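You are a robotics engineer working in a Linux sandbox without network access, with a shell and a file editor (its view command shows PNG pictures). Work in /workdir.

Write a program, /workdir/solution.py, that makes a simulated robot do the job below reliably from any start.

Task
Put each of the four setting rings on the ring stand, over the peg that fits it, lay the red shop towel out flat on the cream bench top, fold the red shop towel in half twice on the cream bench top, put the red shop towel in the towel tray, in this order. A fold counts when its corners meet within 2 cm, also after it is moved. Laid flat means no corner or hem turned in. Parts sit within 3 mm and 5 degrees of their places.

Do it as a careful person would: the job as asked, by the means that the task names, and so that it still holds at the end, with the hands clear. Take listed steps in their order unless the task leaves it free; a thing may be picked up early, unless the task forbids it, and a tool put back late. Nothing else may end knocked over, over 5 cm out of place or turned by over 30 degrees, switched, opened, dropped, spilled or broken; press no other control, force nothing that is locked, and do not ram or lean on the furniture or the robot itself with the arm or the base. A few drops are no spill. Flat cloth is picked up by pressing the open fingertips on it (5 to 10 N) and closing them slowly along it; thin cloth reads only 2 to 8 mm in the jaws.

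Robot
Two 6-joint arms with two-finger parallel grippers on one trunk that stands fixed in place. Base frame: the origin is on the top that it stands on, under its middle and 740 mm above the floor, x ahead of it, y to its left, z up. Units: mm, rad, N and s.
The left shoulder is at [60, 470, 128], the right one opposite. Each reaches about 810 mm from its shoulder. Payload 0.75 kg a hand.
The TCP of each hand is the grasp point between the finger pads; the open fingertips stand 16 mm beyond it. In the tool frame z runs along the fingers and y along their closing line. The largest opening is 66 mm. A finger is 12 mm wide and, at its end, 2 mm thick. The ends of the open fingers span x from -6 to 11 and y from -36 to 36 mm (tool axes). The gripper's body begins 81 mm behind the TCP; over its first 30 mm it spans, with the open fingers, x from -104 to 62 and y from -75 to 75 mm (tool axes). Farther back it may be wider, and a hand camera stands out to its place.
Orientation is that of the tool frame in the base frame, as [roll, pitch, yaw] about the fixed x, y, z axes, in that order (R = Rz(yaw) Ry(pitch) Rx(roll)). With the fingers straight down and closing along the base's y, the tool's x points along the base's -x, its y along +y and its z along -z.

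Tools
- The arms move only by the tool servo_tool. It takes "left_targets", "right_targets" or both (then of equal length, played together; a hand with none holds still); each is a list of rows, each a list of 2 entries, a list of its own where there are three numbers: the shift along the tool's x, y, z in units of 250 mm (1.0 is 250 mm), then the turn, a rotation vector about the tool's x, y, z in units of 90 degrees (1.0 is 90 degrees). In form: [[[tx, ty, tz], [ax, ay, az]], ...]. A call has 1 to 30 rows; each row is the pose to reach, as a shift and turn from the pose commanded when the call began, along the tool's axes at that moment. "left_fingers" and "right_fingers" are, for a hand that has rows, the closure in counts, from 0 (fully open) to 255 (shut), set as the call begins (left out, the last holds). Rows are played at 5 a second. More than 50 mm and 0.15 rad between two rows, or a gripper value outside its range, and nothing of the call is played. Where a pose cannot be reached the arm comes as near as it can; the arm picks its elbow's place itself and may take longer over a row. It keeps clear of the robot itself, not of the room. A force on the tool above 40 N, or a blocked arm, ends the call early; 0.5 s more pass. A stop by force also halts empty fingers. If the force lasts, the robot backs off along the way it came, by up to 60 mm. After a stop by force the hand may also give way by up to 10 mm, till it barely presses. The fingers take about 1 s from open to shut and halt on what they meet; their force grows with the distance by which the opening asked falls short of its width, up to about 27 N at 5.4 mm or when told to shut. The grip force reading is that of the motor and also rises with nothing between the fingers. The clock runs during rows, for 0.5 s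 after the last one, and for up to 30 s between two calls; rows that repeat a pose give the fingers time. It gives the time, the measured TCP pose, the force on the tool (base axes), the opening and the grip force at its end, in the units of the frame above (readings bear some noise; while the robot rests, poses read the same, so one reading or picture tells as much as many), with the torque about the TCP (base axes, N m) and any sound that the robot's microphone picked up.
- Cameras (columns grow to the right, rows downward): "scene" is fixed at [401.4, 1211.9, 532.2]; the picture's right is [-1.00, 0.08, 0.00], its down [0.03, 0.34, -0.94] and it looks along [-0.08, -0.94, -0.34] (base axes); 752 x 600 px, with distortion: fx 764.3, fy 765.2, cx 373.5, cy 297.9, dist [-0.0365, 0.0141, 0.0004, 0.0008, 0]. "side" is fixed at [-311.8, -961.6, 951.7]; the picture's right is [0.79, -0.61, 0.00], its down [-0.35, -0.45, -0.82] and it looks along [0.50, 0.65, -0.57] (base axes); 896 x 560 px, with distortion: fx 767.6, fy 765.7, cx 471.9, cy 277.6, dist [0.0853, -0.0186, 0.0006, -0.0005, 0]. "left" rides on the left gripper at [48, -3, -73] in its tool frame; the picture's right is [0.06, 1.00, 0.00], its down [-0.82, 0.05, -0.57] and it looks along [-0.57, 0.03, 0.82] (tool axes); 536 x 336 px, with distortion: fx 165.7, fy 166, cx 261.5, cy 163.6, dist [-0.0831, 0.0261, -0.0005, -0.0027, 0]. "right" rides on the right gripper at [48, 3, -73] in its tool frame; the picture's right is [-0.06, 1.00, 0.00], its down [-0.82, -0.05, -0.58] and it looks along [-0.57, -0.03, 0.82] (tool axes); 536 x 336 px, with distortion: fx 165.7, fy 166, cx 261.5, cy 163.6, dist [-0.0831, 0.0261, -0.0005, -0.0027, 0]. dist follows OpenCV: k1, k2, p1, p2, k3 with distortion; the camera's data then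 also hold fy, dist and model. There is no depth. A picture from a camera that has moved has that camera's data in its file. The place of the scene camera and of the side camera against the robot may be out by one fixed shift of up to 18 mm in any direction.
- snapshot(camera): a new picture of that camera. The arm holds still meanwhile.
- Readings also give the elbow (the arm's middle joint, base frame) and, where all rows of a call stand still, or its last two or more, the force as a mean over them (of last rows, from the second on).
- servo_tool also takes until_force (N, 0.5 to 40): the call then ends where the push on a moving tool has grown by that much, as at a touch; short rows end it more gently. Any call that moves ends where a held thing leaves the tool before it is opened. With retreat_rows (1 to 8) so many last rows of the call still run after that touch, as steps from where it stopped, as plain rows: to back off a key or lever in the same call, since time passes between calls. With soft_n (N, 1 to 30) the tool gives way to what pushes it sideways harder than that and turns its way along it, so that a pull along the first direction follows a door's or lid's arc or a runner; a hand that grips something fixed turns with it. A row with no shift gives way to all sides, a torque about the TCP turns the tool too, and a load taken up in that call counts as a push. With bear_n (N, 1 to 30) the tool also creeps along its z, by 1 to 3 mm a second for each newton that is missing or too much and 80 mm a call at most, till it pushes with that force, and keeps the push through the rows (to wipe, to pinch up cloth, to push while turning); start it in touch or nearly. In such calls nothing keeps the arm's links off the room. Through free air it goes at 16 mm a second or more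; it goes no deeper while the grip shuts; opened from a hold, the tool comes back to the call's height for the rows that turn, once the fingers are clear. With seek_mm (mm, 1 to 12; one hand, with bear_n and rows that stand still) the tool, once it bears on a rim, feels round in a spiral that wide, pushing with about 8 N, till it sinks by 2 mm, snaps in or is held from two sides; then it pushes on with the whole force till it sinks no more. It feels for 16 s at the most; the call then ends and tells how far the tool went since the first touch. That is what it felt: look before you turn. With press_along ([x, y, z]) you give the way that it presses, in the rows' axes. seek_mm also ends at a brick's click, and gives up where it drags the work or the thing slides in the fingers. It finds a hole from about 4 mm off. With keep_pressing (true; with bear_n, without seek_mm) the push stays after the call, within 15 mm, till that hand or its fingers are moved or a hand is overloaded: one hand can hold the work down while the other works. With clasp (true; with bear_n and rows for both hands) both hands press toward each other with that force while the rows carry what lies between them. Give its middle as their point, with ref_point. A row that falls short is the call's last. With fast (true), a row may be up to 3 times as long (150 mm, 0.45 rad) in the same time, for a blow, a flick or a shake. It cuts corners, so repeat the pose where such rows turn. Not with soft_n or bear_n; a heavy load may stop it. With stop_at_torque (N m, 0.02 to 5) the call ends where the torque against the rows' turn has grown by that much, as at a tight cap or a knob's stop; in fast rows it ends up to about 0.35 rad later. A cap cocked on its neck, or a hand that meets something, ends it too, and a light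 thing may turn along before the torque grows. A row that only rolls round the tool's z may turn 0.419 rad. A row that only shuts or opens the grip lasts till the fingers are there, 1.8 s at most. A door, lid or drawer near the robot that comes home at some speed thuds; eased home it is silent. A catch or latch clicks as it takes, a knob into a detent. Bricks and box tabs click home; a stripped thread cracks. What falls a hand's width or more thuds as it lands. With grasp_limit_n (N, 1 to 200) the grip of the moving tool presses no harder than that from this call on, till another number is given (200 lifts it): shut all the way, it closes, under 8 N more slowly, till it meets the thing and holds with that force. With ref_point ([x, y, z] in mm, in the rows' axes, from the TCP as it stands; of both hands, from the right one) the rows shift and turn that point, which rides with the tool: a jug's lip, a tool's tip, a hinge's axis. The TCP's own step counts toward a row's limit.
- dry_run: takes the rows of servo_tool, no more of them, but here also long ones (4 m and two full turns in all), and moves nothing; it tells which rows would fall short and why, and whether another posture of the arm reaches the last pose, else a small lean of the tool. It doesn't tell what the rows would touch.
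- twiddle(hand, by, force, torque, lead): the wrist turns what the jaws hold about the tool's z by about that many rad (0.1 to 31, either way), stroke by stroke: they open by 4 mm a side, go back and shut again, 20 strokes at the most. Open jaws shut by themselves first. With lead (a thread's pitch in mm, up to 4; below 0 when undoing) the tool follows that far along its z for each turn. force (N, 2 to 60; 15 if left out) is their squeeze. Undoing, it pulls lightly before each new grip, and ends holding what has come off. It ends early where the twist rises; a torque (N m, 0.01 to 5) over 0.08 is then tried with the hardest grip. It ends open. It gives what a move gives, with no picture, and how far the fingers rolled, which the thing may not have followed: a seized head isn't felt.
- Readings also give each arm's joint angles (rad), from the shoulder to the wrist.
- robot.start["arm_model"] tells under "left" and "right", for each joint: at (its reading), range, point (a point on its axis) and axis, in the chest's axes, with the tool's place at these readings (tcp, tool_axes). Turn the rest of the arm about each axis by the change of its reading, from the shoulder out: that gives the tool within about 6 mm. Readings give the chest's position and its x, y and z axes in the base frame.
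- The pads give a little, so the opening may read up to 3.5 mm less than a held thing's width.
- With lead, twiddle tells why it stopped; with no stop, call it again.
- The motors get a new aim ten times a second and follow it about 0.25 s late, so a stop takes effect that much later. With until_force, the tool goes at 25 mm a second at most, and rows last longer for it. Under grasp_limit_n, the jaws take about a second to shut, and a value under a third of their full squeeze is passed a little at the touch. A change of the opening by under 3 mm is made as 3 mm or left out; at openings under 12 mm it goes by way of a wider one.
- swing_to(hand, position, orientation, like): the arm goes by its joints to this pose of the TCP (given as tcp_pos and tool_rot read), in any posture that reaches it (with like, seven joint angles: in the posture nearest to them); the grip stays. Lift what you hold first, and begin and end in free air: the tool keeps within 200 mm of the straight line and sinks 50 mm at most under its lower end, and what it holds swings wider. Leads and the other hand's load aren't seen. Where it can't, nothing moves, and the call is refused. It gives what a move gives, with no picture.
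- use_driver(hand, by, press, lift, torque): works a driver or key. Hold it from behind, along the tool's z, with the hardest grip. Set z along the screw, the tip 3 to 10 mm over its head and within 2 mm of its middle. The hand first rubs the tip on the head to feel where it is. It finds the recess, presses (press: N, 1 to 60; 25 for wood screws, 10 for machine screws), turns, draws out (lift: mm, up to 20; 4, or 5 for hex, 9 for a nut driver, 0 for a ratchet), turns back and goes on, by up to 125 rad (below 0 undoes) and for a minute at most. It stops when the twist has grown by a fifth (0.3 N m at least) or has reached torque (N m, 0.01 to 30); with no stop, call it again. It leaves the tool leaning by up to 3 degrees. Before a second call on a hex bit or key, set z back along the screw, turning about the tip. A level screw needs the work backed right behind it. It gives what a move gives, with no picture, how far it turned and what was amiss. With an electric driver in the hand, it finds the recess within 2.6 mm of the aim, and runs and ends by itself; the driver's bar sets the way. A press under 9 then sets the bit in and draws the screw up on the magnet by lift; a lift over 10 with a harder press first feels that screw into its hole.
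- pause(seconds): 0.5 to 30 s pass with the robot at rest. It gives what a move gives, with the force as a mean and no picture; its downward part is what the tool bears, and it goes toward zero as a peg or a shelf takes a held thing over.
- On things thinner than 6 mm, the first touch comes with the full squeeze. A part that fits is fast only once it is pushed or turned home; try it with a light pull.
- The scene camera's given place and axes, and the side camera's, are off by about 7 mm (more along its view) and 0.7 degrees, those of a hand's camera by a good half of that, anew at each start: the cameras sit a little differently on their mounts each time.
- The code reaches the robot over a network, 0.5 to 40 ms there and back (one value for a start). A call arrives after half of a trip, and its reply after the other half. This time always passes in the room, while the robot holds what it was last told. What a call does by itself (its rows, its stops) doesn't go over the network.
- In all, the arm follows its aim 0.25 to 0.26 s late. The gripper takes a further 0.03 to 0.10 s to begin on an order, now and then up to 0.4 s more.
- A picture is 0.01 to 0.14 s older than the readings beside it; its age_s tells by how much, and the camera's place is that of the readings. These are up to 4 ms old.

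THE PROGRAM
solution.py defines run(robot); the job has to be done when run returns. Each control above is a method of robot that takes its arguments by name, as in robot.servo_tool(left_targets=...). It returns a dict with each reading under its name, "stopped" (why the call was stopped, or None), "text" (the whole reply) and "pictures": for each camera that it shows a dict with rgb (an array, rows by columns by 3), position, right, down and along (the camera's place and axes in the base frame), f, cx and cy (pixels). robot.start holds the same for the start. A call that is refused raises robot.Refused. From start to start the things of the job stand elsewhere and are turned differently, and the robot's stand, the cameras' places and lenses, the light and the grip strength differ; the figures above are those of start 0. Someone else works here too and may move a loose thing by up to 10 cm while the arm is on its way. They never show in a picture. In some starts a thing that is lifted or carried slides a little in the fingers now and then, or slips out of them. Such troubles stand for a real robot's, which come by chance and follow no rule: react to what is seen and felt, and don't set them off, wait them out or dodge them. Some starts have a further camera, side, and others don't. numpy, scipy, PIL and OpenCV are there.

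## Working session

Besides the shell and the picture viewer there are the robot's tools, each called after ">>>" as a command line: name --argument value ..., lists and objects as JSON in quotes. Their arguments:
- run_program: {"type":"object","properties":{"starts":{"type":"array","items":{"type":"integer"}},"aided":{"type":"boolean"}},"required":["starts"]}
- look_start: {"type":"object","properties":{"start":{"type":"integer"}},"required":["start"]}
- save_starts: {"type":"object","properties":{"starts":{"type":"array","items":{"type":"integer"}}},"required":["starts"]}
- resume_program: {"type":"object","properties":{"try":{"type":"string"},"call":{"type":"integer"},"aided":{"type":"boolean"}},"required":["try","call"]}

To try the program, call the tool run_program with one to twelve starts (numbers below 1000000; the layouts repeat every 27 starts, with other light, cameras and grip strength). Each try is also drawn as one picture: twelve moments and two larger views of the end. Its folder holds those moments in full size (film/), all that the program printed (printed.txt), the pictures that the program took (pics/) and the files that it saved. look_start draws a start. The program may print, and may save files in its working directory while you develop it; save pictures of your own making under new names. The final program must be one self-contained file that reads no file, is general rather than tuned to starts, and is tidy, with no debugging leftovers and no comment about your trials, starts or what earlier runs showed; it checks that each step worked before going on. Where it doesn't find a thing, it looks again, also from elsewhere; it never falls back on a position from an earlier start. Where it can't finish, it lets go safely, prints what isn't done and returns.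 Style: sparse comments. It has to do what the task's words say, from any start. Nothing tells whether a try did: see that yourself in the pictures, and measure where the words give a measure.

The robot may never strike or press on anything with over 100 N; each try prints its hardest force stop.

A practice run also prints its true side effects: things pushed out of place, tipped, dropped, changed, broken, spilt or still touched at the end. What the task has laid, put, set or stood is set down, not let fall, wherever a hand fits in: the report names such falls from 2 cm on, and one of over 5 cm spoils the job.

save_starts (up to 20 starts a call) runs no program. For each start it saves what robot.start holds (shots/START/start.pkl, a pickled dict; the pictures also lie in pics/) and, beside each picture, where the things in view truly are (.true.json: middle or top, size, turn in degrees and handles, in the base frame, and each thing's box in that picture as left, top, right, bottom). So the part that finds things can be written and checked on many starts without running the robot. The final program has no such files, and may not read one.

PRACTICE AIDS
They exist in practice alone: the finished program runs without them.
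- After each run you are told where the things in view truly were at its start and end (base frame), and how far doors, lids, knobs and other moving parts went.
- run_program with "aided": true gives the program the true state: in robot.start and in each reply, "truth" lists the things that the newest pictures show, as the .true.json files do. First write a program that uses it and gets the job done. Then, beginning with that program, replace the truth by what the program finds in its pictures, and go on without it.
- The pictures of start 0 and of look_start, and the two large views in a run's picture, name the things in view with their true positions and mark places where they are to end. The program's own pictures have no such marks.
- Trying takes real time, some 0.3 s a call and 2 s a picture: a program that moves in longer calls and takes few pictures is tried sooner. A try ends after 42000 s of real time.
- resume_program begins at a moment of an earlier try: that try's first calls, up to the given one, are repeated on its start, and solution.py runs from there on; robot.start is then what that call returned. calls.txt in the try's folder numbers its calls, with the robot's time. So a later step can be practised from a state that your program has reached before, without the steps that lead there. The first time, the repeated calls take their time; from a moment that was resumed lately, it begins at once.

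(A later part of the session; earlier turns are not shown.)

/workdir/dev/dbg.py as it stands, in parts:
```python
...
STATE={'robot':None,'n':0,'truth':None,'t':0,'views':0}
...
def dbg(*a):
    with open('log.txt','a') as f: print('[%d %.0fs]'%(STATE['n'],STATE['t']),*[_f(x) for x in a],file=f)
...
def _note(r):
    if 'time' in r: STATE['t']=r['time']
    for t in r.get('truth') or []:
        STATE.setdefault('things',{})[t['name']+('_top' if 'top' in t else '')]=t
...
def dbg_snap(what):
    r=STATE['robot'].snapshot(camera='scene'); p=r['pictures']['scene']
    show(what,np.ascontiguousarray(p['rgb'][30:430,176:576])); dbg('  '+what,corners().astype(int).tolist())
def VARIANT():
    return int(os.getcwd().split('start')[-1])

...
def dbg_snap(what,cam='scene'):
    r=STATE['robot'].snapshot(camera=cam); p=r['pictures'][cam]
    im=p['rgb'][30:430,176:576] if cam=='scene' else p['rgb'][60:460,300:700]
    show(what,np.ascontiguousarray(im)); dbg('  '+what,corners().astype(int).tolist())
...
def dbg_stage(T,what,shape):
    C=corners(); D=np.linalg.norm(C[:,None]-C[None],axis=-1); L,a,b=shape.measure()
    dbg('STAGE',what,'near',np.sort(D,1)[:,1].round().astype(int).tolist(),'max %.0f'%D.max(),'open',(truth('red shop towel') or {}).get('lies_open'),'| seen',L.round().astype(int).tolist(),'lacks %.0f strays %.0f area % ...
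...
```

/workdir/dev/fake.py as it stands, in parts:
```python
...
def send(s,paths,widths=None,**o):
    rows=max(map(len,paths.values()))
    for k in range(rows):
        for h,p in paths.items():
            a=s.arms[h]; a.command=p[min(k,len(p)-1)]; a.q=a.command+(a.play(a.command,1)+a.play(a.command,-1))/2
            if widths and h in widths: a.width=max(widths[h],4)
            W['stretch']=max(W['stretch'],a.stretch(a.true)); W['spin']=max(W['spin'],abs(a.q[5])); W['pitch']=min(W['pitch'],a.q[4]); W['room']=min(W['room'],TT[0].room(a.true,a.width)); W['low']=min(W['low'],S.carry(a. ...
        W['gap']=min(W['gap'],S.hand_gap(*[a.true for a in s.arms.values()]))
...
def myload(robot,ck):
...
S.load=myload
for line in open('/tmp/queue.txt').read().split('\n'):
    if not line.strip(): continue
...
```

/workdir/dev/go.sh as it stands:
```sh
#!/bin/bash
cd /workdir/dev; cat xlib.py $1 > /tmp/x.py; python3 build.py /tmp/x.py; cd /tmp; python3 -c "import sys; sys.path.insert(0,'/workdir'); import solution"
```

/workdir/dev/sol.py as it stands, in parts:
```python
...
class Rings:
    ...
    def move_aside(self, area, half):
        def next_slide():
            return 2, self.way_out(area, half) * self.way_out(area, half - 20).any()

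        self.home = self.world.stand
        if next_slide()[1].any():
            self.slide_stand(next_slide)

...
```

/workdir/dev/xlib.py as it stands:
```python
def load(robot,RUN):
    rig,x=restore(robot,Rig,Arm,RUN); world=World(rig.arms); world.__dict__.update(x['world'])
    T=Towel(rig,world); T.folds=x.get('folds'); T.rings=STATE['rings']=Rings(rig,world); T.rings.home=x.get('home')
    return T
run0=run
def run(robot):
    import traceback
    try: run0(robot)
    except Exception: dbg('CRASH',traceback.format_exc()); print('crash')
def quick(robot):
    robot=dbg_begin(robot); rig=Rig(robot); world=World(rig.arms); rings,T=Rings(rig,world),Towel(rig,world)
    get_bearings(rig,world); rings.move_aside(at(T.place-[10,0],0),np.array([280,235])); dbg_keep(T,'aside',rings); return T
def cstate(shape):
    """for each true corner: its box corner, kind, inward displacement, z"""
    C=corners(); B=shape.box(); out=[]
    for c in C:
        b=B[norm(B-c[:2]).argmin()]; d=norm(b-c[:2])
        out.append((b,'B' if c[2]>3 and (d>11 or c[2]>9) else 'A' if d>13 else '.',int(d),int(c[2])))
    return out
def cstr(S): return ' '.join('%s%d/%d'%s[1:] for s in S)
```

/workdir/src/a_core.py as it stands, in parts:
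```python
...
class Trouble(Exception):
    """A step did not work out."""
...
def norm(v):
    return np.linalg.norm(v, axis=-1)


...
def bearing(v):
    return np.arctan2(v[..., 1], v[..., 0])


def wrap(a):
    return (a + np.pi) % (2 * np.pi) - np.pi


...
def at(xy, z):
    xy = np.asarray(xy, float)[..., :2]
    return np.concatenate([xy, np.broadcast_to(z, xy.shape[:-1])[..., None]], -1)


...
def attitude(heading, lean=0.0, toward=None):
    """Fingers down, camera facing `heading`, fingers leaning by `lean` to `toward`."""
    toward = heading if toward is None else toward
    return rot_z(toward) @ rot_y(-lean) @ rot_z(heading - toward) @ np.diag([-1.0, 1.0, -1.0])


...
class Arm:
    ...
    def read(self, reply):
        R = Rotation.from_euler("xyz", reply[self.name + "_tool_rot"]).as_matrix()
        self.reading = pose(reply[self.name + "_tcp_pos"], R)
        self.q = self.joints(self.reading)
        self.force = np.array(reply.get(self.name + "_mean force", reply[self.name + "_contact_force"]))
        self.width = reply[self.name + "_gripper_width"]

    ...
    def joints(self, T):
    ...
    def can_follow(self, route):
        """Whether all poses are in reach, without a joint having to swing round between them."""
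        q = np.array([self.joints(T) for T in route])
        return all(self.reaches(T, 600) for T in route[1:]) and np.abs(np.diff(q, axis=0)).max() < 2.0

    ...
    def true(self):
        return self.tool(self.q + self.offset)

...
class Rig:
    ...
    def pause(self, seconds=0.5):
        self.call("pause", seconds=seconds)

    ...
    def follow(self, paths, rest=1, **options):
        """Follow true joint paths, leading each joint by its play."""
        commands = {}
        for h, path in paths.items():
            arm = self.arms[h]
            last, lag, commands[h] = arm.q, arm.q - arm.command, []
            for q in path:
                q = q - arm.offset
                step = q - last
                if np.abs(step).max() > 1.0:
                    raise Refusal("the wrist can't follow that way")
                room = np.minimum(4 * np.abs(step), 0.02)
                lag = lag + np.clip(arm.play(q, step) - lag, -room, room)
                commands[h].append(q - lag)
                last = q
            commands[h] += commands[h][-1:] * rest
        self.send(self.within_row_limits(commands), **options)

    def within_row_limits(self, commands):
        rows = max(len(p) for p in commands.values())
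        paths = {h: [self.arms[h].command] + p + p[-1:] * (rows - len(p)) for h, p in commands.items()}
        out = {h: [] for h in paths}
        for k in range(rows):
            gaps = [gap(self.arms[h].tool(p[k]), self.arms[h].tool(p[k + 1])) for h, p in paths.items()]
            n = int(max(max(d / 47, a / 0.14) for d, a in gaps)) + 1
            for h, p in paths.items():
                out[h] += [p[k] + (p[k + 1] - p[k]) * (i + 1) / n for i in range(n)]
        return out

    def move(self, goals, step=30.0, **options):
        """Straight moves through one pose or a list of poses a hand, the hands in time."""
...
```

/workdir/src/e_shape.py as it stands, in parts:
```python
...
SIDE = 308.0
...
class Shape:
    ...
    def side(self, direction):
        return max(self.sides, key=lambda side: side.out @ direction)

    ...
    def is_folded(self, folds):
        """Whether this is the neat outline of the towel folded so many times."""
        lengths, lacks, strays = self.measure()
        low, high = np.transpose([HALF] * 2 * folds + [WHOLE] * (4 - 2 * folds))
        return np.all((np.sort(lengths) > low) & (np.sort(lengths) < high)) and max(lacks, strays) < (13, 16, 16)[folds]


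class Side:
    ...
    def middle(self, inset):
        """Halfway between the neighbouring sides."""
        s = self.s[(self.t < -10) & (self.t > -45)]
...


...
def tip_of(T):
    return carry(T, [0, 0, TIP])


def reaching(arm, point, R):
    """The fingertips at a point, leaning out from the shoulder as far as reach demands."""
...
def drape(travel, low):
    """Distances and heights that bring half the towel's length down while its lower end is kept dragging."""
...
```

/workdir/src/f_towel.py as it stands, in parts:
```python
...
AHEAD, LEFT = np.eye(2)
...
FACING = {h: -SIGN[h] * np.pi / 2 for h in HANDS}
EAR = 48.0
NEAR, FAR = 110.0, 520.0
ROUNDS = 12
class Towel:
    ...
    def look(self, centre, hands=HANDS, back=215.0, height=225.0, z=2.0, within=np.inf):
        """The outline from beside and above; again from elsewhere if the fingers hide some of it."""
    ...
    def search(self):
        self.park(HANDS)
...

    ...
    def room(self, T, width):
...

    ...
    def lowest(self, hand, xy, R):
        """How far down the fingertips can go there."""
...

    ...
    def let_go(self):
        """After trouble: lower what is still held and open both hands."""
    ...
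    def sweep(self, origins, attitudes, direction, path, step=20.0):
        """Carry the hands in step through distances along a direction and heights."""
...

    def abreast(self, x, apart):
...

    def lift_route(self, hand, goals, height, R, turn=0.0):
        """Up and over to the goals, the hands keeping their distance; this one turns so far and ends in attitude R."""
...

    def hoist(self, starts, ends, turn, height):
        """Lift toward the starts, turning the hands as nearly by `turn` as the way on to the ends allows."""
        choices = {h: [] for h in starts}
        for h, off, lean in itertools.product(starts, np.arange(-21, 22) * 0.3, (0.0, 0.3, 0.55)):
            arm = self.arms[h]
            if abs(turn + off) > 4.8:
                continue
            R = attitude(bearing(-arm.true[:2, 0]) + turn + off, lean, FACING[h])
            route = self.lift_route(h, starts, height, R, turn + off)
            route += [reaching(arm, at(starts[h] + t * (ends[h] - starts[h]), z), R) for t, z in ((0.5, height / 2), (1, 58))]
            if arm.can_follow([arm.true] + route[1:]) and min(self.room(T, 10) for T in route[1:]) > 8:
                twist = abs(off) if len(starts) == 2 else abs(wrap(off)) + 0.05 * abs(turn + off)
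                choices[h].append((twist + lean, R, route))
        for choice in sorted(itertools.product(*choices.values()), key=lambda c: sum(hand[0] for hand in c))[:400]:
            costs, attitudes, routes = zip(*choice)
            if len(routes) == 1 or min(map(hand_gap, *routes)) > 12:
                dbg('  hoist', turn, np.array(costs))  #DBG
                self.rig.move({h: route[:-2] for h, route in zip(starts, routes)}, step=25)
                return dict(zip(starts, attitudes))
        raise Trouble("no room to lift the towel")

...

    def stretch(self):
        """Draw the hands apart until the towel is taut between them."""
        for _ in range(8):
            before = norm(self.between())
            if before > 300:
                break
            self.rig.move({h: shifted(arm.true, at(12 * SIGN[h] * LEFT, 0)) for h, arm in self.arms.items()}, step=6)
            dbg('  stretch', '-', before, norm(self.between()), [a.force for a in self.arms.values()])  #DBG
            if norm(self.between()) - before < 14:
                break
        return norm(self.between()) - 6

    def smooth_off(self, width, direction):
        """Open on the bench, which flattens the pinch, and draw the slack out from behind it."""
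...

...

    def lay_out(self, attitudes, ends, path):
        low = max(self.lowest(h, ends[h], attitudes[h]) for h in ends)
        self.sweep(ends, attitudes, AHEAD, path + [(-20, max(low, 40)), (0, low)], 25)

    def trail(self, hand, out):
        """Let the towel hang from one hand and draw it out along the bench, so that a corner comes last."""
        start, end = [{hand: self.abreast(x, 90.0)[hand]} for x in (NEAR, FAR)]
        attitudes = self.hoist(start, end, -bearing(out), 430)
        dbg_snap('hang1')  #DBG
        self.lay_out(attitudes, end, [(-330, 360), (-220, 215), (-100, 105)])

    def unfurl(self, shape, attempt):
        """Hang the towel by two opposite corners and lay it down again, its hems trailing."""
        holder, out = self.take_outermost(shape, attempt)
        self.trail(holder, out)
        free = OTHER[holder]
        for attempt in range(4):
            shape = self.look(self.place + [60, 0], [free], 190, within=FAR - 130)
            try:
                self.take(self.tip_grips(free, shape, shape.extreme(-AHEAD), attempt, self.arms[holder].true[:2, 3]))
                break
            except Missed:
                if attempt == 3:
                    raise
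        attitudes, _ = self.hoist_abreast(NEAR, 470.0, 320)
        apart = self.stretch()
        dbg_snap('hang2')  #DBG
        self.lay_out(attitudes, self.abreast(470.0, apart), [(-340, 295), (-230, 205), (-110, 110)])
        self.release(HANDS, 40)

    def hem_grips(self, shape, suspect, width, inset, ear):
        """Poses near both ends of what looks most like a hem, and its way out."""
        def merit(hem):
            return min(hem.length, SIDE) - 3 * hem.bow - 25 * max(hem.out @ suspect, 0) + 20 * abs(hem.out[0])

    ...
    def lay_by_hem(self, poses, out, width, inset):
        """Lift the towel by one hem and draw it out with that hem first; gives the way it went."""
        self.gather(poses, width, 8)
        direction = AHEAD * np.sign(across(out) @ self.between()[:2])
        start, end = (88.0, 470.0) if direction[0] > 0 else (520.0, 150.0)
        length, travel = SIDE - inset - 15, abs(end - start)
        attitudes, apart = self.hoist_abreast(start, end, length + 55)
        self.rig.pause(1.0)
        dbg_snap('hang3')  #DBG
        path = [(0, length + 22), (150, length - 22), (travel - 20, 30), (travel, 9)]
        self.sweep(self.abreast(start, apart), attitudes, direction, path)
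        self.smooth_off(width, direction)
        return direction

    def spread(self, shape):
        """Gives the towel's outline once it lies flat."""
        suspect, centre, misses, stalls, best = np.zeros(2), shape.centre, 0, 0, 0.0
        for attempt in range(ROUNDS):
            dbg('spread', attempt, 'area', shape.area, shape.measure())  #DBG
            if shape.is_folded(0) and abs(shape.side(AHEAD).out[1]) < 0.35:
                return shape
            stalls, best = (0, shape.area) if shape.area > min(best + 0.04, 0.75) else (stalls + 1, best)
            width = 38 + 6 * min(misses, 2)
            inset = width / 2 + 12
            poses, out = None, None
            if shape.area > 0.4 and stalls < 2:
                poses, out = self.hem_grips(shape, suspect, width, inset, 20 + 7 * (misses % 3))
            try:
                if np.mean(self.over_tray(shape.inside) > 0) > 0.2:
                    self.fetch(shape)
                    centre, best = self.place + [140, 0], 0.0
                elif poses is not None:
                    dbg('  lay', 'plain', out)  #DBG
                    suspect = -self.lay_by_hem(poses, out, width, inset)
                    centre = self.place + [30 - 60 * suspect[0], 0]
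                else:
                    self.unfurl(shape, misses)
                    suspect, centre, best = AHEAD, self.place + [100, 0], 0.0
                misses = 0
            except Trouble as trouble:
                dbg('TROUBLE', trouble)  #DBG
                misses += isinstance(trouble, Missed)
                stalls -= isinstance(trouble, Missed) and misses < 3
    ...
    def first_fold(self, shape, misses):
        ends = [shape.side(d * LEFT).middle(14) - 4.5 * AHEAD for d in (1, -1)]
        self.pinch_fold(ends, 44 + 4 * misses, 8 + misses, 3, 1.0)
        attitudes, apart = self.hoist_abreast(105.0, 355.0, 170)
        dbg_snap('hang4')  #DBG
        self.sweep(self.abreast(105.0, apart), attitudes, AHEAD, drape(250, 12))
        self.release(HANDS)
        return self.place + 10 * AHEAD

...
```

```bash
cd /workdir && python3 - <<'E'
def sub(p,pairs):
    s=open(p).read()
    for a,b in pairs:
        assert s.count(a)==1,(s.count(a),a); s=s.replace(a,b)
    open(p,'w').write(s)
def cut(p,a,b,new):
    s=open(p).read(); i=s.index(a); j=s.index(b,i); open(p,'w').write(s[:i]+new+s[j:])
open('dev/ed.py','w').write('''def sub(p,pairs):
    s=open(p).read()
    for a,b in pairs:
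        assert s.count(a)==1,(s.count(a),a); s=s.replace(a,b)
    open(p,'w').write(s)
def cut(p,a,b,new):
    s=open(p).read(); i=s.index(a); j=s.index(b,i); open(p,'w').write(s[:i]+new+s[j:])
A,E,F='src/a_core.py','src/e_shape.py','src/f_towel.py'
''')
sub('src/a_core.py',[("self.send(self.within_row_limits(commands), **options)\n\n    def within_row_limits(self, commands):","self.send(self.within_row_limits(commands, 3.1 if options.get(\"fast\") else 1), **options)\n\n    def within_row_limits(self, commands, pace=1):"),
("n = int(max(max(d / 47, a / 0.14) for d, a in gaps)) + 1","n = int(max(max(d / 47, a / 0.14) for d, a in gaps) / pace) + 1")])
s=open('src/e_shape.py').read().rstrip()+'''


def swing(length):
    """Distances and heights, one a row, that swing so long a cloth out behind and bring it down aslant."""
    top = length + 45
    out = [(s, top) for s in (-55, -120, -220, -320)[int(length < 300):]]
    return out + [(-215, top - 0.28 * length), (-190, top - 0.28 * length - min(125, 0.5 * length))]


'''
open('src/e_shape.py','w').write(s)
F='src/f_towel.py'
cut(F,'    def hoist(self','    def stretch(self','''    def hoist(self, origins, direction, path, turn):
        """Lift to the start of a path, turning the hands as nearly by `turn` as the rest of it allows."""
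        starts = {h: p + path[0][0] * direction for h, p in origins.items()}
        choices = {h: [] for h in starts}
        for h, off, lean in itertools.product(starts, np.arange(-21, 22) * 0.3, (0.0, 0.3, 0.55)):
            arm = self.arms[h]
            if abs(turn + off) > 4.8:
                continue
            R = attitude(bearing(-arm.true[:2, 0]) + turn + off, lean, FACING[h])
            route = self.lift_route(h, starts, path[0][1], R, turn + off)
            route += [reaching(arm, at(origins[h] + s * direction, max(z, 58)), R) for s, z in path[1:]]
            if arm.can_follow([arm.true] + route[1:]) and min(self.room(T, 10) for T in route[1:]) > 8:
                twist = abs(off) if len(starts) == 2 else abs(wrap(off)) + 0.05 * abs(turn + off)
                choices[h].append((twist + lean, R, route))
        for choice in sorted(itertools.product(*choices.values()), key=lambda c: sum(hand[0] for hand in c))[:400]:
            costs, attitudes, routes = zip(*choice)
            if len(routes) == 1 or min(map(hand_gap, *routes)) > 12:
                dbg('  hoist', turn, np.array(costs))  #DBG
                self.rig.move({h: route[:1 - len(path)] for h, route in zip(starts, routes)}, step=25)
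                return dict(zip(starts, attitudes))
        raise Trouble("no room to lift the towel")

    def between(self):
        return tip_of(self.arms["left"].true) - tip_of(self.arms["right"].true)

    def hoist_abreast(self, x, direction, path):
        """Lift with both hands, the line between them along y; gives their attitudes and their distance."""
        apart, turn = norm(self.between()), wrap(np.pi / 2 - bearing(self.between()))
        return self.hoist(self.abreast(x, apart), direction, path, turn), apart

    def fling(self, ends, attitudes, direction, path, low=None):
        """Land the towel with a swing, as a hem that comes straight down tucks under; then draw it out."""
        self.rig.pause(1.0)
        self.rig.follow({h: [self.arms[h].joints(reaching(self.arms[h], at(p + s * direction, z), attitudes[h]))
                             for s, z in path[1:]] for h, p in ends.items()}, fast=True)
        dbg('  flung', len(path), [tip_of(self.arms[h].true).round() for h in ends], STATE['t'] - STATE['t0'])  #DBG
        dbg_snap('flung')  #DBG
        low = low or max(self.lowest(h, ends[h], attitudes[h]) for h in ends)
        self.sweep(ends, attitudes, direction, [(-20, max(low, 36)), (0, low)], 25)

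''')
cut(F,'    def lay_out(self','    def unfurl(self','''    def trail(self, hand, out):
        """Let the towel hang from one hand and draw it out along the bench, so that a corner comes last."""
        end = {hand: self.abreast(FAR, 90.0)[hand]}
        attitudes = self.hoist(end, AHEAD, swing(380) + [(0, 0)], -bearing(out))
        dbg_snap('hang1')  #DBG
        self.fling(end, attitudes, AHEAD, swing(380))

''')
sub(F,[("self.hoist_abreast(NEAR, 470.0, 320)","self.hoist_abreast(470.0, AHEAD, swing(230) + [(0, 0)])"),
("self.lay_out(attitudes, self.abreast(470.0, apart), [(-340, 295), (-230, 205), (-110, 110)])","self.fling(self.abreast(470.0, apart), attitudes, AHEAD, swing(230))"),
("NEAR, FAR = 110.0, 520.0","FAR = 520.0"),
("shape.side(d * LEFT).middle(14) - 4.5 * AHEAD","shape.side(d * LEFT).middle(16) + AHEAD"),
("self.hoist_abreast(105.0, 355.0, 170)","self.hoist_abreast(105.0, AHEAD, [(0, 170)] + drape(250, 12))"),
("suspect = -self.lay_by_hem(poses, out, width, inset)\n                    centre = self.place + [30 - 60 * suspect[0], 0]","suspect = self.lay_by_hem(poses, out, width, inset)\n                    centre = self.place + [30 + 60 * suspect[0], 0]"),
("25 * max(hem.out @ suspect, 0)","40 * max(hem.out @ suspect, 0)"),
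("inset = width / 2 + 12","inset = STATE['inset']"),
("if shape.area > min(best + 0.04, 0.75)","if shape.area > best + 0.04"),
("if shape.area > 0.4 and stalls < 2:","if shape.area > 0.45 and stalls < (3 if shape.area > 0.9 else 1):"),
])
cut(F,'        start, end = (88.0, 470.0)','        self.smooth_off(width','''        end, path = 478.0 if direction[0] > 0 else 150.0, swing(SIDE - inset - 15)
        attitudes, apart = self.hoist_abreast(end, direction, path + [(0, 0)])
        dbg_snap('hang3')  #DBG
        self.fling(self.abreast(end, apart), attitudes, direction, path, 9)
''')
sub('dev/dbg.py',[("    if 'time' in r: STATE['t']=r['time']","    if 'time' in r: STATE['t0']=STATE['t']; STATE['t']=r['time']")])
sub('dev/xlib.py',[("rings.move_aside(at(T.place-[10,0],0),np.array([280,235])); ","")])
E
cat > dev/x_w2.py <<'E'
def run0(robot):
    T=quick(robot); shape=T.search(); STATE['inset']=[22,42][VARIANT()//27%2]
    inspect=T.inspect
    def spy(c,f):
        s=inspect(c,f)
        if s.area>0.85: dbg('CORNERS',cstr(cstate(s)))
        if STATE['t']>640: raise Exception('time')
        return s
    T.inspect=spy
    while 1:
        try:
            shape=T.spread(shape); dbg_stage(T,'flat',shape)
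            for k,f in enumerate((T.first_fold,T.second_fold)):
                shape=T.inspect(f(shape,0),k+1); dbg_stage(T,'step%d'%(k+1),shape)
                if not shape.is_folded(k+1): break
        except Trouble as e: dbg('TROUBLE',e); T.let_go(); shape=T.search()
E
dev/go.sh x_w2.py; python3 - <<'E'
import sys; sys.path.insert(0,'/workdir/dev')
s=open('/workdir/dev/fake.py').read(); s=s[:s.index("for line in open")]
exec(s)
S.STATE.update(inset=22,t0=0)
for ck,what in (('069_start13/ck_221','lay'),('069_start13/ck_249','lay'),('069_start13/ck_249','f1'),('069_start13/ck_221','unf')):
    W=dict(stretch=0,spin=0,pitch=9,gap=999,room=999,low=999); T=myload(R,ck); sh=T.look()
    if what=='lay': T.lay_by_hem(*T.hem_grips(sh,S.AHEAD,38,22,20),38,22)
    elif what=='f1': T.first_fold(sh,0)
    else: T.unfurl(sh,0)
    print(what,{k:round(float(v),2) for k,v in W.items()})
E
```

```text
Traceback (most recent call last):
  File "<stdin>", line 6, in <module>
  File "<string>", line 18, in myload
  File "/workdir/solution.py", line 2006, in load
    rig,x=restore(robot,Rig,Arm,RUN); world=World(rig.arms); world.__dict__.update(x['world'])
          ~~~~~~~^^^^^^^^^^^^^^^^^^^
  File "/workdir/dev/dbg.py", line 38, in restore
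    d=pickle.load(open('/workdir/runs/'+path+'.pkl','rb'))
                  ~~~~^^^^^^^^^^^^^^^^^^^^^^^^^^^^^^^^^^^
FileNotFoundError: [Errno 2] No such file or directory: '/workdir/runs/069_start13/ck_221.pkl'
```

```bash
cd /workdir; ls runs/069_start13/ck_*; python3 - <<'E'
import sys; sys.path.insert(0,'/workdir/dev')
s=open('/workdir/dev/fake.py').read(); s=s[:s.index("for line in open")].replace("<=n]","<=n+6]")
exec(s)
S.STATE.update(inset=22,t0=0)
for ck,what in (('069_start13/ck_215','lay'),('069_start13/ck_249','lay'),('069_start13/ck_249','f1'),('069_start13/ck_215','unf')):
  try:
    W=dict(stretch=0,spin=0,pitch=9,gap=999,room=999,low=999); T=myload(R,ck); sh=T.look()
    if what=='lay': T.lay_by_hem(*T.hem_grips(sh,S.AHEAD,38,22,20),38,22)
    elif what=='f1': T.first_fold(sh,0)
    else: T.unfurl(sh,0)
    print(what,{k:round(float(v),2) for k,v in W.items()})
  except Exception: print(traceback.format_exc()[-400:])
E
```

```text
runs/069_start13/ck_126.pkl
runs/069_start13/ck_215.pkl
runs/069_start13/ck_237.pkl
runs/069_start13/ck_249.pkl
runs/069_start13/ck_269.pkl
runs/069_start13/ck_286.pkl
runs/069_start13/ck_306.pkl
runs/069_start13/ck_323.pkl
runs/069_start13/ck_340.pkl
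runs/069_start13/ck_357.pkl
runs/069_start13/ck_last.pkl
lay {'stretch': 580.59, 'spin': 2.83, 'pitch': 0.84, 'gap': 38.63, 'room': 23.76, 'low': 33.66}
lay {'stretch': 580.57, 'spin': 0.94, 'pitch': 0.81, 'gap': 6.85, 'room': 9.83, 'low': 41.5}
f1 {'stretch': 508.76, 'spin': 0.96, 'pitch': 0.87, 'gap': 11.43, 'room': 42.03, 'low': 40.33}
unf {'stretch': 580.64, 'spin': 2.85, 'pitch': 0.69, 'gap': 15.18, 'room': 13.84, 'low': 18.77}
```

>>> run_program --starts '[10,13,21,37,40,48,64,67,75,91,94,102]' --aided true

```text
start 10: the program ran to its end; ended at 680 s after 386 calls; force stops 0; side effects: none; picture: runs/070_start10/film.png
truly, at the start (base frame, mm): ring stand middle [523.0, 306.0, 21.0], turned 7.0 degrees; tiny setting ring middle [628.0, -235.0, 8.0], turned -108.0 degrees; small setting ring middle [564.0, -315.0, 8.0], turned 28.0 degrees; middle setting ring middle [498.0, -215.0, 8.0], turned 88.0 degrees; large setting ring middle [581.0, -113.0, 8.0], turned 62.0 degrees; red shop towel middle [303.0, 429.0, 20.0], its own corners [[286.0, 424.0, 1.0], [237.0, 378.0, 16.0], [253.0, 390.0, 19.0], [338.0, 532.0, 1.0]], 22% lying open; cream bench top top [335.0, 30.0, 0.0], turned -90.0 degrees; towel tray top [320.0, -320.0, 4.0], turned -90.0 degrees; towel tray middle [320.0, -320.0, 15.0], turned -90.0 degrees
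truly, at the end (base frame, mm): ring stand middle [523.0, 306.0, 21.0], turned 7.0 degrees; tiny setting ring middle [628.0, -235.0, 8.0], turned -108.0 degrees; small setting ring middle [564.0, -315.0, 8.0], turned 28.0 degrees; middle setting ring middle [498.0, -215.0, 8.0], turned 88.0 degrees; large setting ring middle [581.0, -113.0, 8.0], turned 62.0 degrees; red shop towel middle [235.0, 55.0, 3.0], its own corners [[371.0, 132.0, 15.0], [408.0, -65.0, 3.0], [102.0, -108.0, 5.0], [104.0, 109.0, 5.0]], 82% lying open; cream bench top top [335.0, 30.0, 0.0], turned -90.0 degrees; towel tray top [320.0, -320.0, 4.0], turned -90.0 degrees; towel tray middle [320.0, -320.0, 15.0], turned -90.0 degrees
crash

start 13: the program ran to its end; ended at 645 s after 384 calls; force stops 0; side effects: none; picture: runs/070_start13/film.png
truly, at the start (base frame, mm): ring stand middle [579.0, 304.0, 21.0], turned -146.0 degrees; tiny setting ring middle [404.0, -546.0, 8.0], turned -106.0 degrees; small setting ring middle [540.0, -369.0, 8.0], turned -37.0 degrees; middle setting ring middle [526.0, -223.0, 8.0], turned -151.0 degrees; large setting ring middle [652.0, -296.0, 8.0], turned -109.0 degrees; red shop towel middle [265.0, 337.0, 17.0], its own corners [[238.0, 333.0, 1.0], [201.0, 272.0, 7.0], [188.0, 291.0, 29.0], [381.0, 425.0, 1.0]], 24% lying open; cream bench top top [335.0, 30.0, 0.0], turned -90.0 degrees; towel tray top [320.0, -320.0, 4.0], turned -90.0 degrees; towel tray middle [320.0, -320.0, 15.0], turned -90.0 degrees
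truly, at the end (base frame, mm): ring stand middle [579.0, 304.0, 21.0], turned -146.0 degrees; tiny setting ring middle [404.0, -546.0, 8.0], turned -106.0 degrees; small setting ring middle [540.0, -369.0, 8.0], turned -37.0 degrees; middle setting ring middle [526.0, -223.0, 8.0], turned -151.0 degrees; large setting ring middle [652.0, -296.0, 8.0], turned -109.0 degrees; red shop towel middle [269.0, 74.0, 3.0], its own corners [[398.0, 247.0, 9.0], [426.0, -23.0, 7.0], [141.0, -104.0, 10.0], [92.0, 201.0, 3.0]], 94% lying open; cream bench top top [335.0, 30.0, 0.0], turned -90.0 degrees; towel tray top [320.0, -320.0, 4.0], turned -90.0 degrees; towel tray middle [320.0, -320.0, 15.0], turned -90.0 degrees
crash

start 21: the program ran to its end; ended at 642 s after 371 calls; force stops 0; side effects: none; picture: runs/070_start21/film.png
truly, at the start (base frame, mm): ring stand middle [521.0, 284.0, 21.0], turned -60.0 degrees; tiny setting ring middle [607.0, 20.0, 8.0], turned -121.0 degrees; small setting ring middle [561.0, -173.0, 8.0], turned 176.0 degrees; middle setting ring middle [539.0, -287.0, 8.0], turned 64.0 degrees; large setting ring middle [554.0, -81.0, 8.0], turned -105.0 degrees; red shop towel middle [285.0, 348.0, 17.0], its own corners [[265.0, 345.0, 1.0], [212.0, 300.0, 18.0], [229.0, 296.0, 18.0], [356.0, 419.0, 1.0]], 26% lying open; cream bench top top [335.0, 30.0, 0.0], turned -90.0 degrees; towel tray top [320.0, -320.0, 4.0], turned -90.0 degrees; towel tray middle [320.0, -320.0, 15.0], turned -90.0 degrees
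truly, at the end (base frame, mm): ring stand middle [521.0, 284.0, 21.0], turned -60.0 degrees; tiny setting ring middle [607.0, 20.0, 8.0], turned -121.0 degrees; small setting ring middle [561.0, -173.0, 8.0], turned 176.0 degrees; middle setting ring middle [539.0, -287.0, 8.0], turned 64.0 degrees; large setting ring middle [563.0, -80.0, 8.0], turned -103.0 degrees; red shop towel middle [436.0, 29.0, 5.0], its own corners [[449.0, -104.0, 18.0], [321.0, 20.0, 3.0], [494.0, 248.0, 2.0], [292.0, 25.0, 1.0]], 48% lying open; cream bench top top [335.0, 30.0, 0.0], turned -90.0 degrees; towel tray top [320.0, -320.0, 4.0], turned -90.0 degrees; towel tray middle [320.0, -320.0, 15.0], turned -90.0 degrees
crash

start 37: the program ran to its end; ended at 660 s after 379 calls; force stops 0; side effects: none; picture: runs/070_start37/film.png
truly, at the start (base frame, mm): ring stand middle [523.0, 306.0, 21.0], turned 7.0 degrees; tiny setting ring middle [628.0, -235.0, 8.0], turned -108.0 degrees; small setting ring middle [564.0, -315.0, 8.0], turned 28.0 degrees; middle setting ring middle [498.0, -215.0, 8.0], turned 88.0 degrees; large setting ring middle [581.0, -113.0, 8.0], turned 62.0 degrees; red shop towel middle [303.0, 429.0, 20.0], its own corners [[286.0, 424.0, 1.0], [237.0, 378.0, 16.0], [253.0, 390.0, 19.0], [338.0, 532.0, 1.0]], 22% lying open; cream bench top top [335.0, 30.0, 0.0], turned -90.0 degrees; towel tray top [320.0, -320.0, 4.0], turned -90.0 degrees; towel tray middle [320.0, -320.0, 15.0], turned -90.0 degrees
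truly, at the end (base frame, mm): ring stand middle [523.0, 306.0, 21.0], turned 7.0 degrees; tiny setting ring middle [628.0, -235.0, 8.0], turned -108.0 degrees; small setting ring middle [564.0, -315.0, 8.0], turned 28.0 degrees; middle setting ring middle [498.0, -215.0, 8.0], turned 88.0 degrees; large setting ring middle [581.0, -113.0, 8.0], turned 62.0 degrees; red shop towel middle [402.0, 40.0, 6.0], its own corners [[447.0, 245.0, 5.0], [316.0, 62.0, 1.0], [484.0, -150.0, 6.0], [232.0, 18.0, 4.0]], 58% lying open; cream bench top top [335.0, 30.0, 0.0], turned -90.0 degrees; towel tray top [320.0, -320.0, 4.0], turned -90.0 degrees; towel tray middle [320.0, -320.0, 15.0], turned -90.0 degrees
crash

start 40: the program ran to its end; ended at 649 s after 372 calls; force stops 0; side effects: none; picture: runs/070_start40/film.png
truly, at the start (base frame, mm): ring stand middle [579.0, 304.0, 21.0], turned -146.0 degrees; tiny setting ring middle [404.0, -546.0, 8.0], turned -106.0 degrees; small setting ring middle [540.0, -369.0, 8.0], turned -37.0 degrees; middle setting ring middle [526.0, -223.0, 8.0], turned -151.0 degrees; large setting ring middle [652.0, -296.0, 8.0], turned -109.0 degrees; red shop towel middle [265.0, 337.0, 17.0], its own corners [[238.0, 333.0, 1.0], [201.0, 272.0, 7.0], [188.0, 291.0, 29.0], [381.0, 425.0, 1.0]], 24% lying open; cream bench top top [335.0, 30.0, 0.0], turned -90.0 degrees; towel tray top [320.0, -320.0, 4.0], turned -90.0 degrees; towel tray middle [320.0, -320.0, 15.0], turned -90.0 degrees
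truly, at the end (base frame, mm): ring stand middle [579.0, 304.0, 21.0], turned -146.0 degrees; tiny setting ring middle [404.0, -546.0, 8.0], turned -106.0 degrees; small setting ring middle [540.0, -369.0, 8.0], turned -37.0 degrees; middle setting ring middle [526.0, -223.0, 8.0], turned -151.0 degrees; large setting ring middle [652.0, -296.0, 8.0], turned -109.0 degrees; red shop towel middle [412.0, 35.0, 5.0], its own corners [[507.0, -107.0, 1.0], [255.0, 37.0, 12.0], [485.0, 227.0, 20.0], [314.0, 48.0, 2.0]], 51% lying open; cream bench top top [335.0, 30.0, 0.0], turned -90.0 degrees; towel tray top [320.0, -320.0, 4.0], turned -90.0 degrees; towel tray middle [320.0, -320.0, 15.0], turned -90.0 degrees
crash

start 48: the program ran to its end; ended at 678 s after 393 calls; force stops 0; side effects: none; picture: runs/070_start48/film.png
truly, at the start (base frame, mm): ring stand middle [521.0, 284.0, 21.0], turned -60.0 degrees; tiny setting ring middle [607.0, 20.0, 8.0], turned -121.0 degrees; small setting ring middle [561.0, -173.0, 8.0], turned 176.0 degrees; middle setting ring middle [539.0, -287.0, 8.0], turned 64.0 degrees; large setting ring middle [554.0, -81.0, 8.0], turned -105.0 degrees; red shop towel middle [285.0, 348.0, 17.0], its own corners [[265.0, 345.0, 1.0], [212.0, 300.0, 18.0], [229.0, 296.0, 18.0], [356.0, 419.0, 1.0]], 26% lying open; cream bench top top [335.0, 30.0, 0.0], turned -90.0 degrees; towel tray top [320.0, -320.0, 4.0], turned -90.0 degrees; towel tray middle [320.0, -320.0, 15.0], turned -90.0 degrees
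truly, at the end (base frame, mm): ring stand middle [521.0, 284.0, 21.0], turned -60.0 degrees; tiny setting ring middle [607.0, 20.0, 8.0], turned -121.0 degrees; small setting ring middle [561.0, -173.0, 8.0], turned 176.0 degrees; middle setting ring middle [539.0, -287.0, 8.0], turned 64.0 degrees; large setting ring middle [563.0, -81.0, 8.0], turned -106.0 degrees; red shop towel middle [386.0, 38.0, 2.0], its own corners [[460.0, 199.0, 1.0], [463.0, -117.0, 2.0], [247.0, -121.0, 14.0], [258.0, 169.0, 17.0]], 86% lying open; cream bench top top [335.0, 30.0, 0.0], turned -90.0 degrees; towel tray top [320.0, -320.0, 4.0], turned -90.0 degrees; towel tray middle [320.0, -320.0, 15.0], turned -90.0 degrees
crash

start 64: the program ran to its end; ended at 663 s after 380 calls; force stops 0; side effects: none; picture: runs/070_start64/film.png
truly, at the start (base frame, mm): ring stand middle [523.0, 306.0, 21.0], turned 7.0 degrees; tiny setting ring middle [628.0, -235.0, 8.0], turned -108.0 degrees; small setting ring middle [564.0, -315.0, 8.0], turned 28.0 degrees; middle setting ring middle [498.0, -215.0, 8.0], turned 88.0 degrees; large setting ring middle [581.0, -113.0, 8.0], turned 62.0 degrees; red shop towel middle [303.0, 429.0, 20.0], its own corners [[286.0, 424.0, 1.0], [237.0, 378.0, 16.0], [253.0, 390.0, 19.0], [338.0, 532.0, 1.0]], 22% lying open; cream bench top top [335.0, 30.0, 0.0], turned -90.0 degrees; towel tray top [320.0, -320.0, 4.0], turned -90.0 degrees; towel tray middle [320.0, -320.0, 15.0], turned -90.0 degrees
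truly, at the end (base frame, mm): ring stand middle [523.0, 306.0, 21.0], turned 7.0 degrees; tiny setting ring middle [628.0, -235.0, 8.0], turned -108.0 degrees; small setting ring middle [564.0, -315.0, 8.0], turned 28.0 degrees; middle setting ring middle [498.0, -215.0, 8.0], turned 88.0 degrees; large setting ring middle [581.0, -113.0, 8.0], turned 62.0 degrees; red shop towel middle [294.0, 35.0, 3.0], its own corners [[224.0, 195.0, 7.0], [215.0, -110.0, 4.0], [222.0, -123.0, 5.0], [233.0, 192.0, 7.0]], 50% lying open; cream bench top top [335.0, 30.0, 0.0], turned -90.0 degrees; towel tray top [320.0, -320.0, 4.0], turned -90.0 degrees; towel tray middle [320.0, -320.0, 15.0], turned -90.0 degrees
crash

start 67: the program ran to its end; ended at 671 s after 390 calls; force stops 0; side effects: none; picture: runs/070_start67/film.png
truly, at the start (base frame, mm): ring stand middle [579.0, 304.0, 21.0], turned -146.0 degrees; tiny setting ring middle [404.0, -546.0, 8.0], turned -106.0 degrees; small setting ring middle [541.0, -369.0, 8.0], turned -37.0 degrees; middle setting ring middle [526.0, -222.0, 8.0], turned -151.0 degrees; large setting ring middle [652.0, -296.0, 8.0], turned -109.0 degrees; red shop towel middle [265.0, 337.0, 17.0], its own corners [[238.0, 334.0, 1.0], [200.0, 272.0, 7.0], [187.0, 291.0, 29.0], [381.0, 425.0, 1.0]], 24% lying open; cream bench top top [335.0, 30.0, 0.0], turned -90.0 degrees; towel tray top [320.0, -320.0, 4.0], turned -90.0 degrees; towel tray middle [320.0, -320.0, 15.0], turned -90.0 degrees
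truly, at the end (base frame, mm): ring stand middle [579.0, 304.0, 21.0], turned -146.0 degrees; tiny setting ring middle [404.0, -546.0, 8.0], turned -106.0 degrees; small setting ring middle [541.0, -369.0, 8.0], turned -37.0 degrees; middle setting ring middle [526.0, -222.0, 8.0], turned -151.0 degrees; large setting ring middle [652.0, -296.0, 8.0], turned -109.0 degrees; red shop towel middle [256.0, 50.0, 2.0], its own corners [[408.0, 213.0, 2.0], [97.0, 192.0, 1.0], [104.0, -112.0, 1.0], [412.0, -97.0, 1.0]], 97% lying open; cream bench top top [335.0, 30.0, 0.0], turned -90.0 degrees; towel tray top [320.0, -320.0, 4.0], turned -90.0 degrees; towel tray middle [320.0, -320.0, 15.0], turned -90.0 degrees
crash

start 75: the program ran to its end; ended at 685 s after 381 calls; force stops 0; side effects: none; picture: runs/070_start75/film.png
truly, at the start (base frame, mm): ring stand middle [521.0, 284.0, 21.0], turned -60.0 degrees; tiny setting ring middle [607.0, 20.0, 8.0], turned -121.0 degrees; small setting ring middle [561.0, -173.0, 8.0], turned 176.0 degrees; middle setting ring middle [539.0, -286.0, 8.0], turned 64.0 degrees; large setting ring middle [554.0, -81.0, 8.0], turned -105.0 degrees; red shop towel middle [285.0, 348.0, 17.0], its own corners [[264.0, 345.0, 1.0], [212.0, 300.0, 18.0], [229.0, 296.0, 18.0], [356.0, 419.0, 1.0]], 26% lying open; cream bench top top [335.0, 30.0, 0.0], turned -90.0 degrees; towel tray top [320.0, -320.0, 4.0], turned -90.0 degrees; towel tray middle [320.0, -320.0, 15.0], turned -90.0 degrees
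truly, at the end (base frame, mm): ring stand middle [521.0, 284.0, 21.0], turned -60.0 degrees; tiny setting ring middle [607.0, 20.0, 8.0], turned -121.0 degrees; small setting ring middle [561.0, -173.0, 8.0], turned 176.0 degrees; middle setting ring middle [539.0, -286.0, 8.0], turned 64.0 degrees; large setting ring middle [554.0, -81.0, 8.0], turned -105.0 degrees; red shop towel middle [443.0, 42.0, 8.0], its own corners [[371.0, -112.0, 10.0], [354.0, -21.0, 9.0], [418.0, 212.0, 1.0], [415.0, 149.0, 1.0]], 38% lying open; cream bench top top [335.0, 30.0, 0.0], turned -90.0 degrees; towel tray top [320.0, -320.0, 4.0], turned -90.0 degrees; towel tray middle [320.0, -320.0, 15.0], turned -90.0 degrees
crash

start 91: the program ran to its end; ended at 642 s after 382 calls; force stops 0; side effects: none; picture: runs/070_start91/film.png
truly, at the start (base frame, mm): ring stand middle [523.0, 306.0, 21.0], turned 7.0 degrees; tiny setting ring middle [628.0, -235.0, 8.0], turned -108.0 degrees; small setting ring middle [564.0, -315.0, 8.0], turned 28.0 degrees; middle setting ring middle [498.0, -215.0, 8.0], turned 88.0 degrees; large setting ring middle [581.0, -113.0, 8.0], turned 62.0 degrees; red shop towel middle [303.0, 429.0, 20.0], its own corners [[286.0, 424.0, 1.0], [237.0, 378.0, 16.0], [253.0, 390.0, 19.0], [338.0, 532.0, 1.0]], 22% lying open; cream bench top top [335.0, 30.0, 0.0], turned -90.0 degrees; towel tray top [320.0, -320.0, 4.0], turned -90.0 degrees; towel tray middle [320.0, -320.0, 15.0], turned -90.0 degrees
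truly, at the end (base frame, mm): ring stand middle [523.0, 306.0, 21.0], turned 7.0 degrees; tiny setting ring middle [628.0, -235.0, 8.0], turned -108.0 degrees; small setting ring middle [564.0, -315.0, 8.0], turned 28.0 degrees; middle setting ring middle [498.0, -215.0, 8.0], turned 88.0 degrees; large setting ring middle [581.0, -113.0, 8.0], turned 62.0 degrees; red shop towel middle [247.0, 44.0, 3.0], its own corners [[392.0, -113.0, 1.0], [160.0, -95.0, 1.0], [142.0, 200.0, 1.0], [365.0, 170.0, 1.0]], 84% lying open; cream bench top top [335.0, 30.0, 0.0], turned -90.0 degrees; towel tray top [320.0, -320.0, 4.0], turned -90.0 degrees; towel tray middle [320.0, -320.0, 15.0], turned -90.0 degrees
crash

start 94: the program ran to its end; ended at 719 s after 399 calls; force stops 0; side effects: none; picture: runs/070_start94/film.png
truly, at the start (base frame, mm): ring stand middle [579.0, 304.0, 21.0], turned -146.0 degrees; tiny setting ring middle [404.0, -546.0, 8.0], turned -106.0 degrees; small setting ring middle [540.0, -369.0, 8.0], turned -37.0 degrees; middle setting ring middle [526.0, -223.0, 8.0], turned -151.0 degrees; large setting ring middle [652.0, -296.0, 8.0], turned -109.0 degrees; red shop towel middle [265.0, 337.0, 17.0], its own corners [[238.0, 333.0, 1.0], [201.0, 272.0, 7.0], [188.0, 291.0, 29.0], [381.0, 425.0, 1.0]], 24% lying open; cream bench top top [335.0, 30.0, 0.0], turned -90.0 degrees; towel tray top [320.0, -320.0, 4.0], turned -90.0 degrees; towel tray middle [320.0, -320.0, 15.0], turned -90.0 degrees
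truly, at the end (base frame, mm): ring stand middle [579.0, 304.0, 21.0], turned -146.0 degrees; tiny setting ring middle [404.0, -546.0, 8.0], turned -106.0 degrees; small setting ring middle [540.0, -369.0, 8.0], turned -37.0 degrees; middle setting ring middle [526.0, -223.0, 8.0], turned -151.0 degrees; large setting ring middle [652.0, -296.0, 8.0], turned -109.0 degrees; red shop towel middle [384.0, -81.0, 17.0], its own corners [[341.0, -90.0, 54.0], [361.0, -76.0, 27.0], [346.0, -90.0, 38.0], [434.0, -150.0, 3.0]], 18% lying open; cream bench top top [335.0, 30.0, 0.0], turned -90.0 degrees; towel tray top [320.0, -320.0, 4.0], turned -90.0 degrees; towel tray middle [320.0, -320.0, 15.0], turned -90.0 degrees
crash

start 102: the program ran to its end; ended at 649 s after 371 calls; force stops 0; side effects: none; picture: runs/070_start102/film.png
truly, at the start (base frame, mm): ring stand middle [521.0, 284.0, 21.0], turned -60.0 degrees; tiny setting ring middle [607.0, 20.0, 8.0], turned -121.0 degrees; small setting ring middle [561.0, -173.0, 8.0], turned 176.0 degrees; middle setting ring middle [539.0, -287.0, 8.0], turned 64.0 degrees; large setting ring middle [554.0, -81.0, 8.0], turned -105.0 degrees; red shop towel middle [285.0, 348.0, 17.0], its own corners [[265.0, 345.0, 1.0], [212.0, 300.0, 18.0], [229.0, 296.0, 18.0], [356.0, 419.0, 1.0]], 26% lying open; cream bench top top [335.0, 30.0, 0.0], turned -90.0 degrees; towel tray top [320.0, -320.0, 4.0], turned -90.0 degrees; towel tray middle [320.0, -320.0, 15.0], turned -90.0 degrees
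truly, at the end (base frame, mm): ring stand middle [522.0, 284.0, 21.0], turned -60.0 degrees; tiny setting ring middle [607.0, 20.0, 8.0], turned -121.0 degrees; small setting ring middle [561.0, -173.0, 8.0], turned 176.0 degrees; middle setting ring middle [539.0, -287.0, 8.0], turned 64.0 degrees; large setting ring middle [563.0, -78.0, 8.0], turned -105.0 degrees; red shop towel middle [420.0, 26.0, 6.0], its own corners [[431.0, -117.0, 14.0], [273.0, -15.0, 4.0], [457.0, 238.0, 1.0], [297.0, 41.0, 1.0]], 49% lying open; cream bench top top [335.0, 30.0, 0.0], turned -90.0 degrees; towel tray top [320.0, -320.0, 4.0], turned -90.0 degrees; towel tray middle [320.0, -320.0, 15.0], turned -90.0 degrees
crash
```

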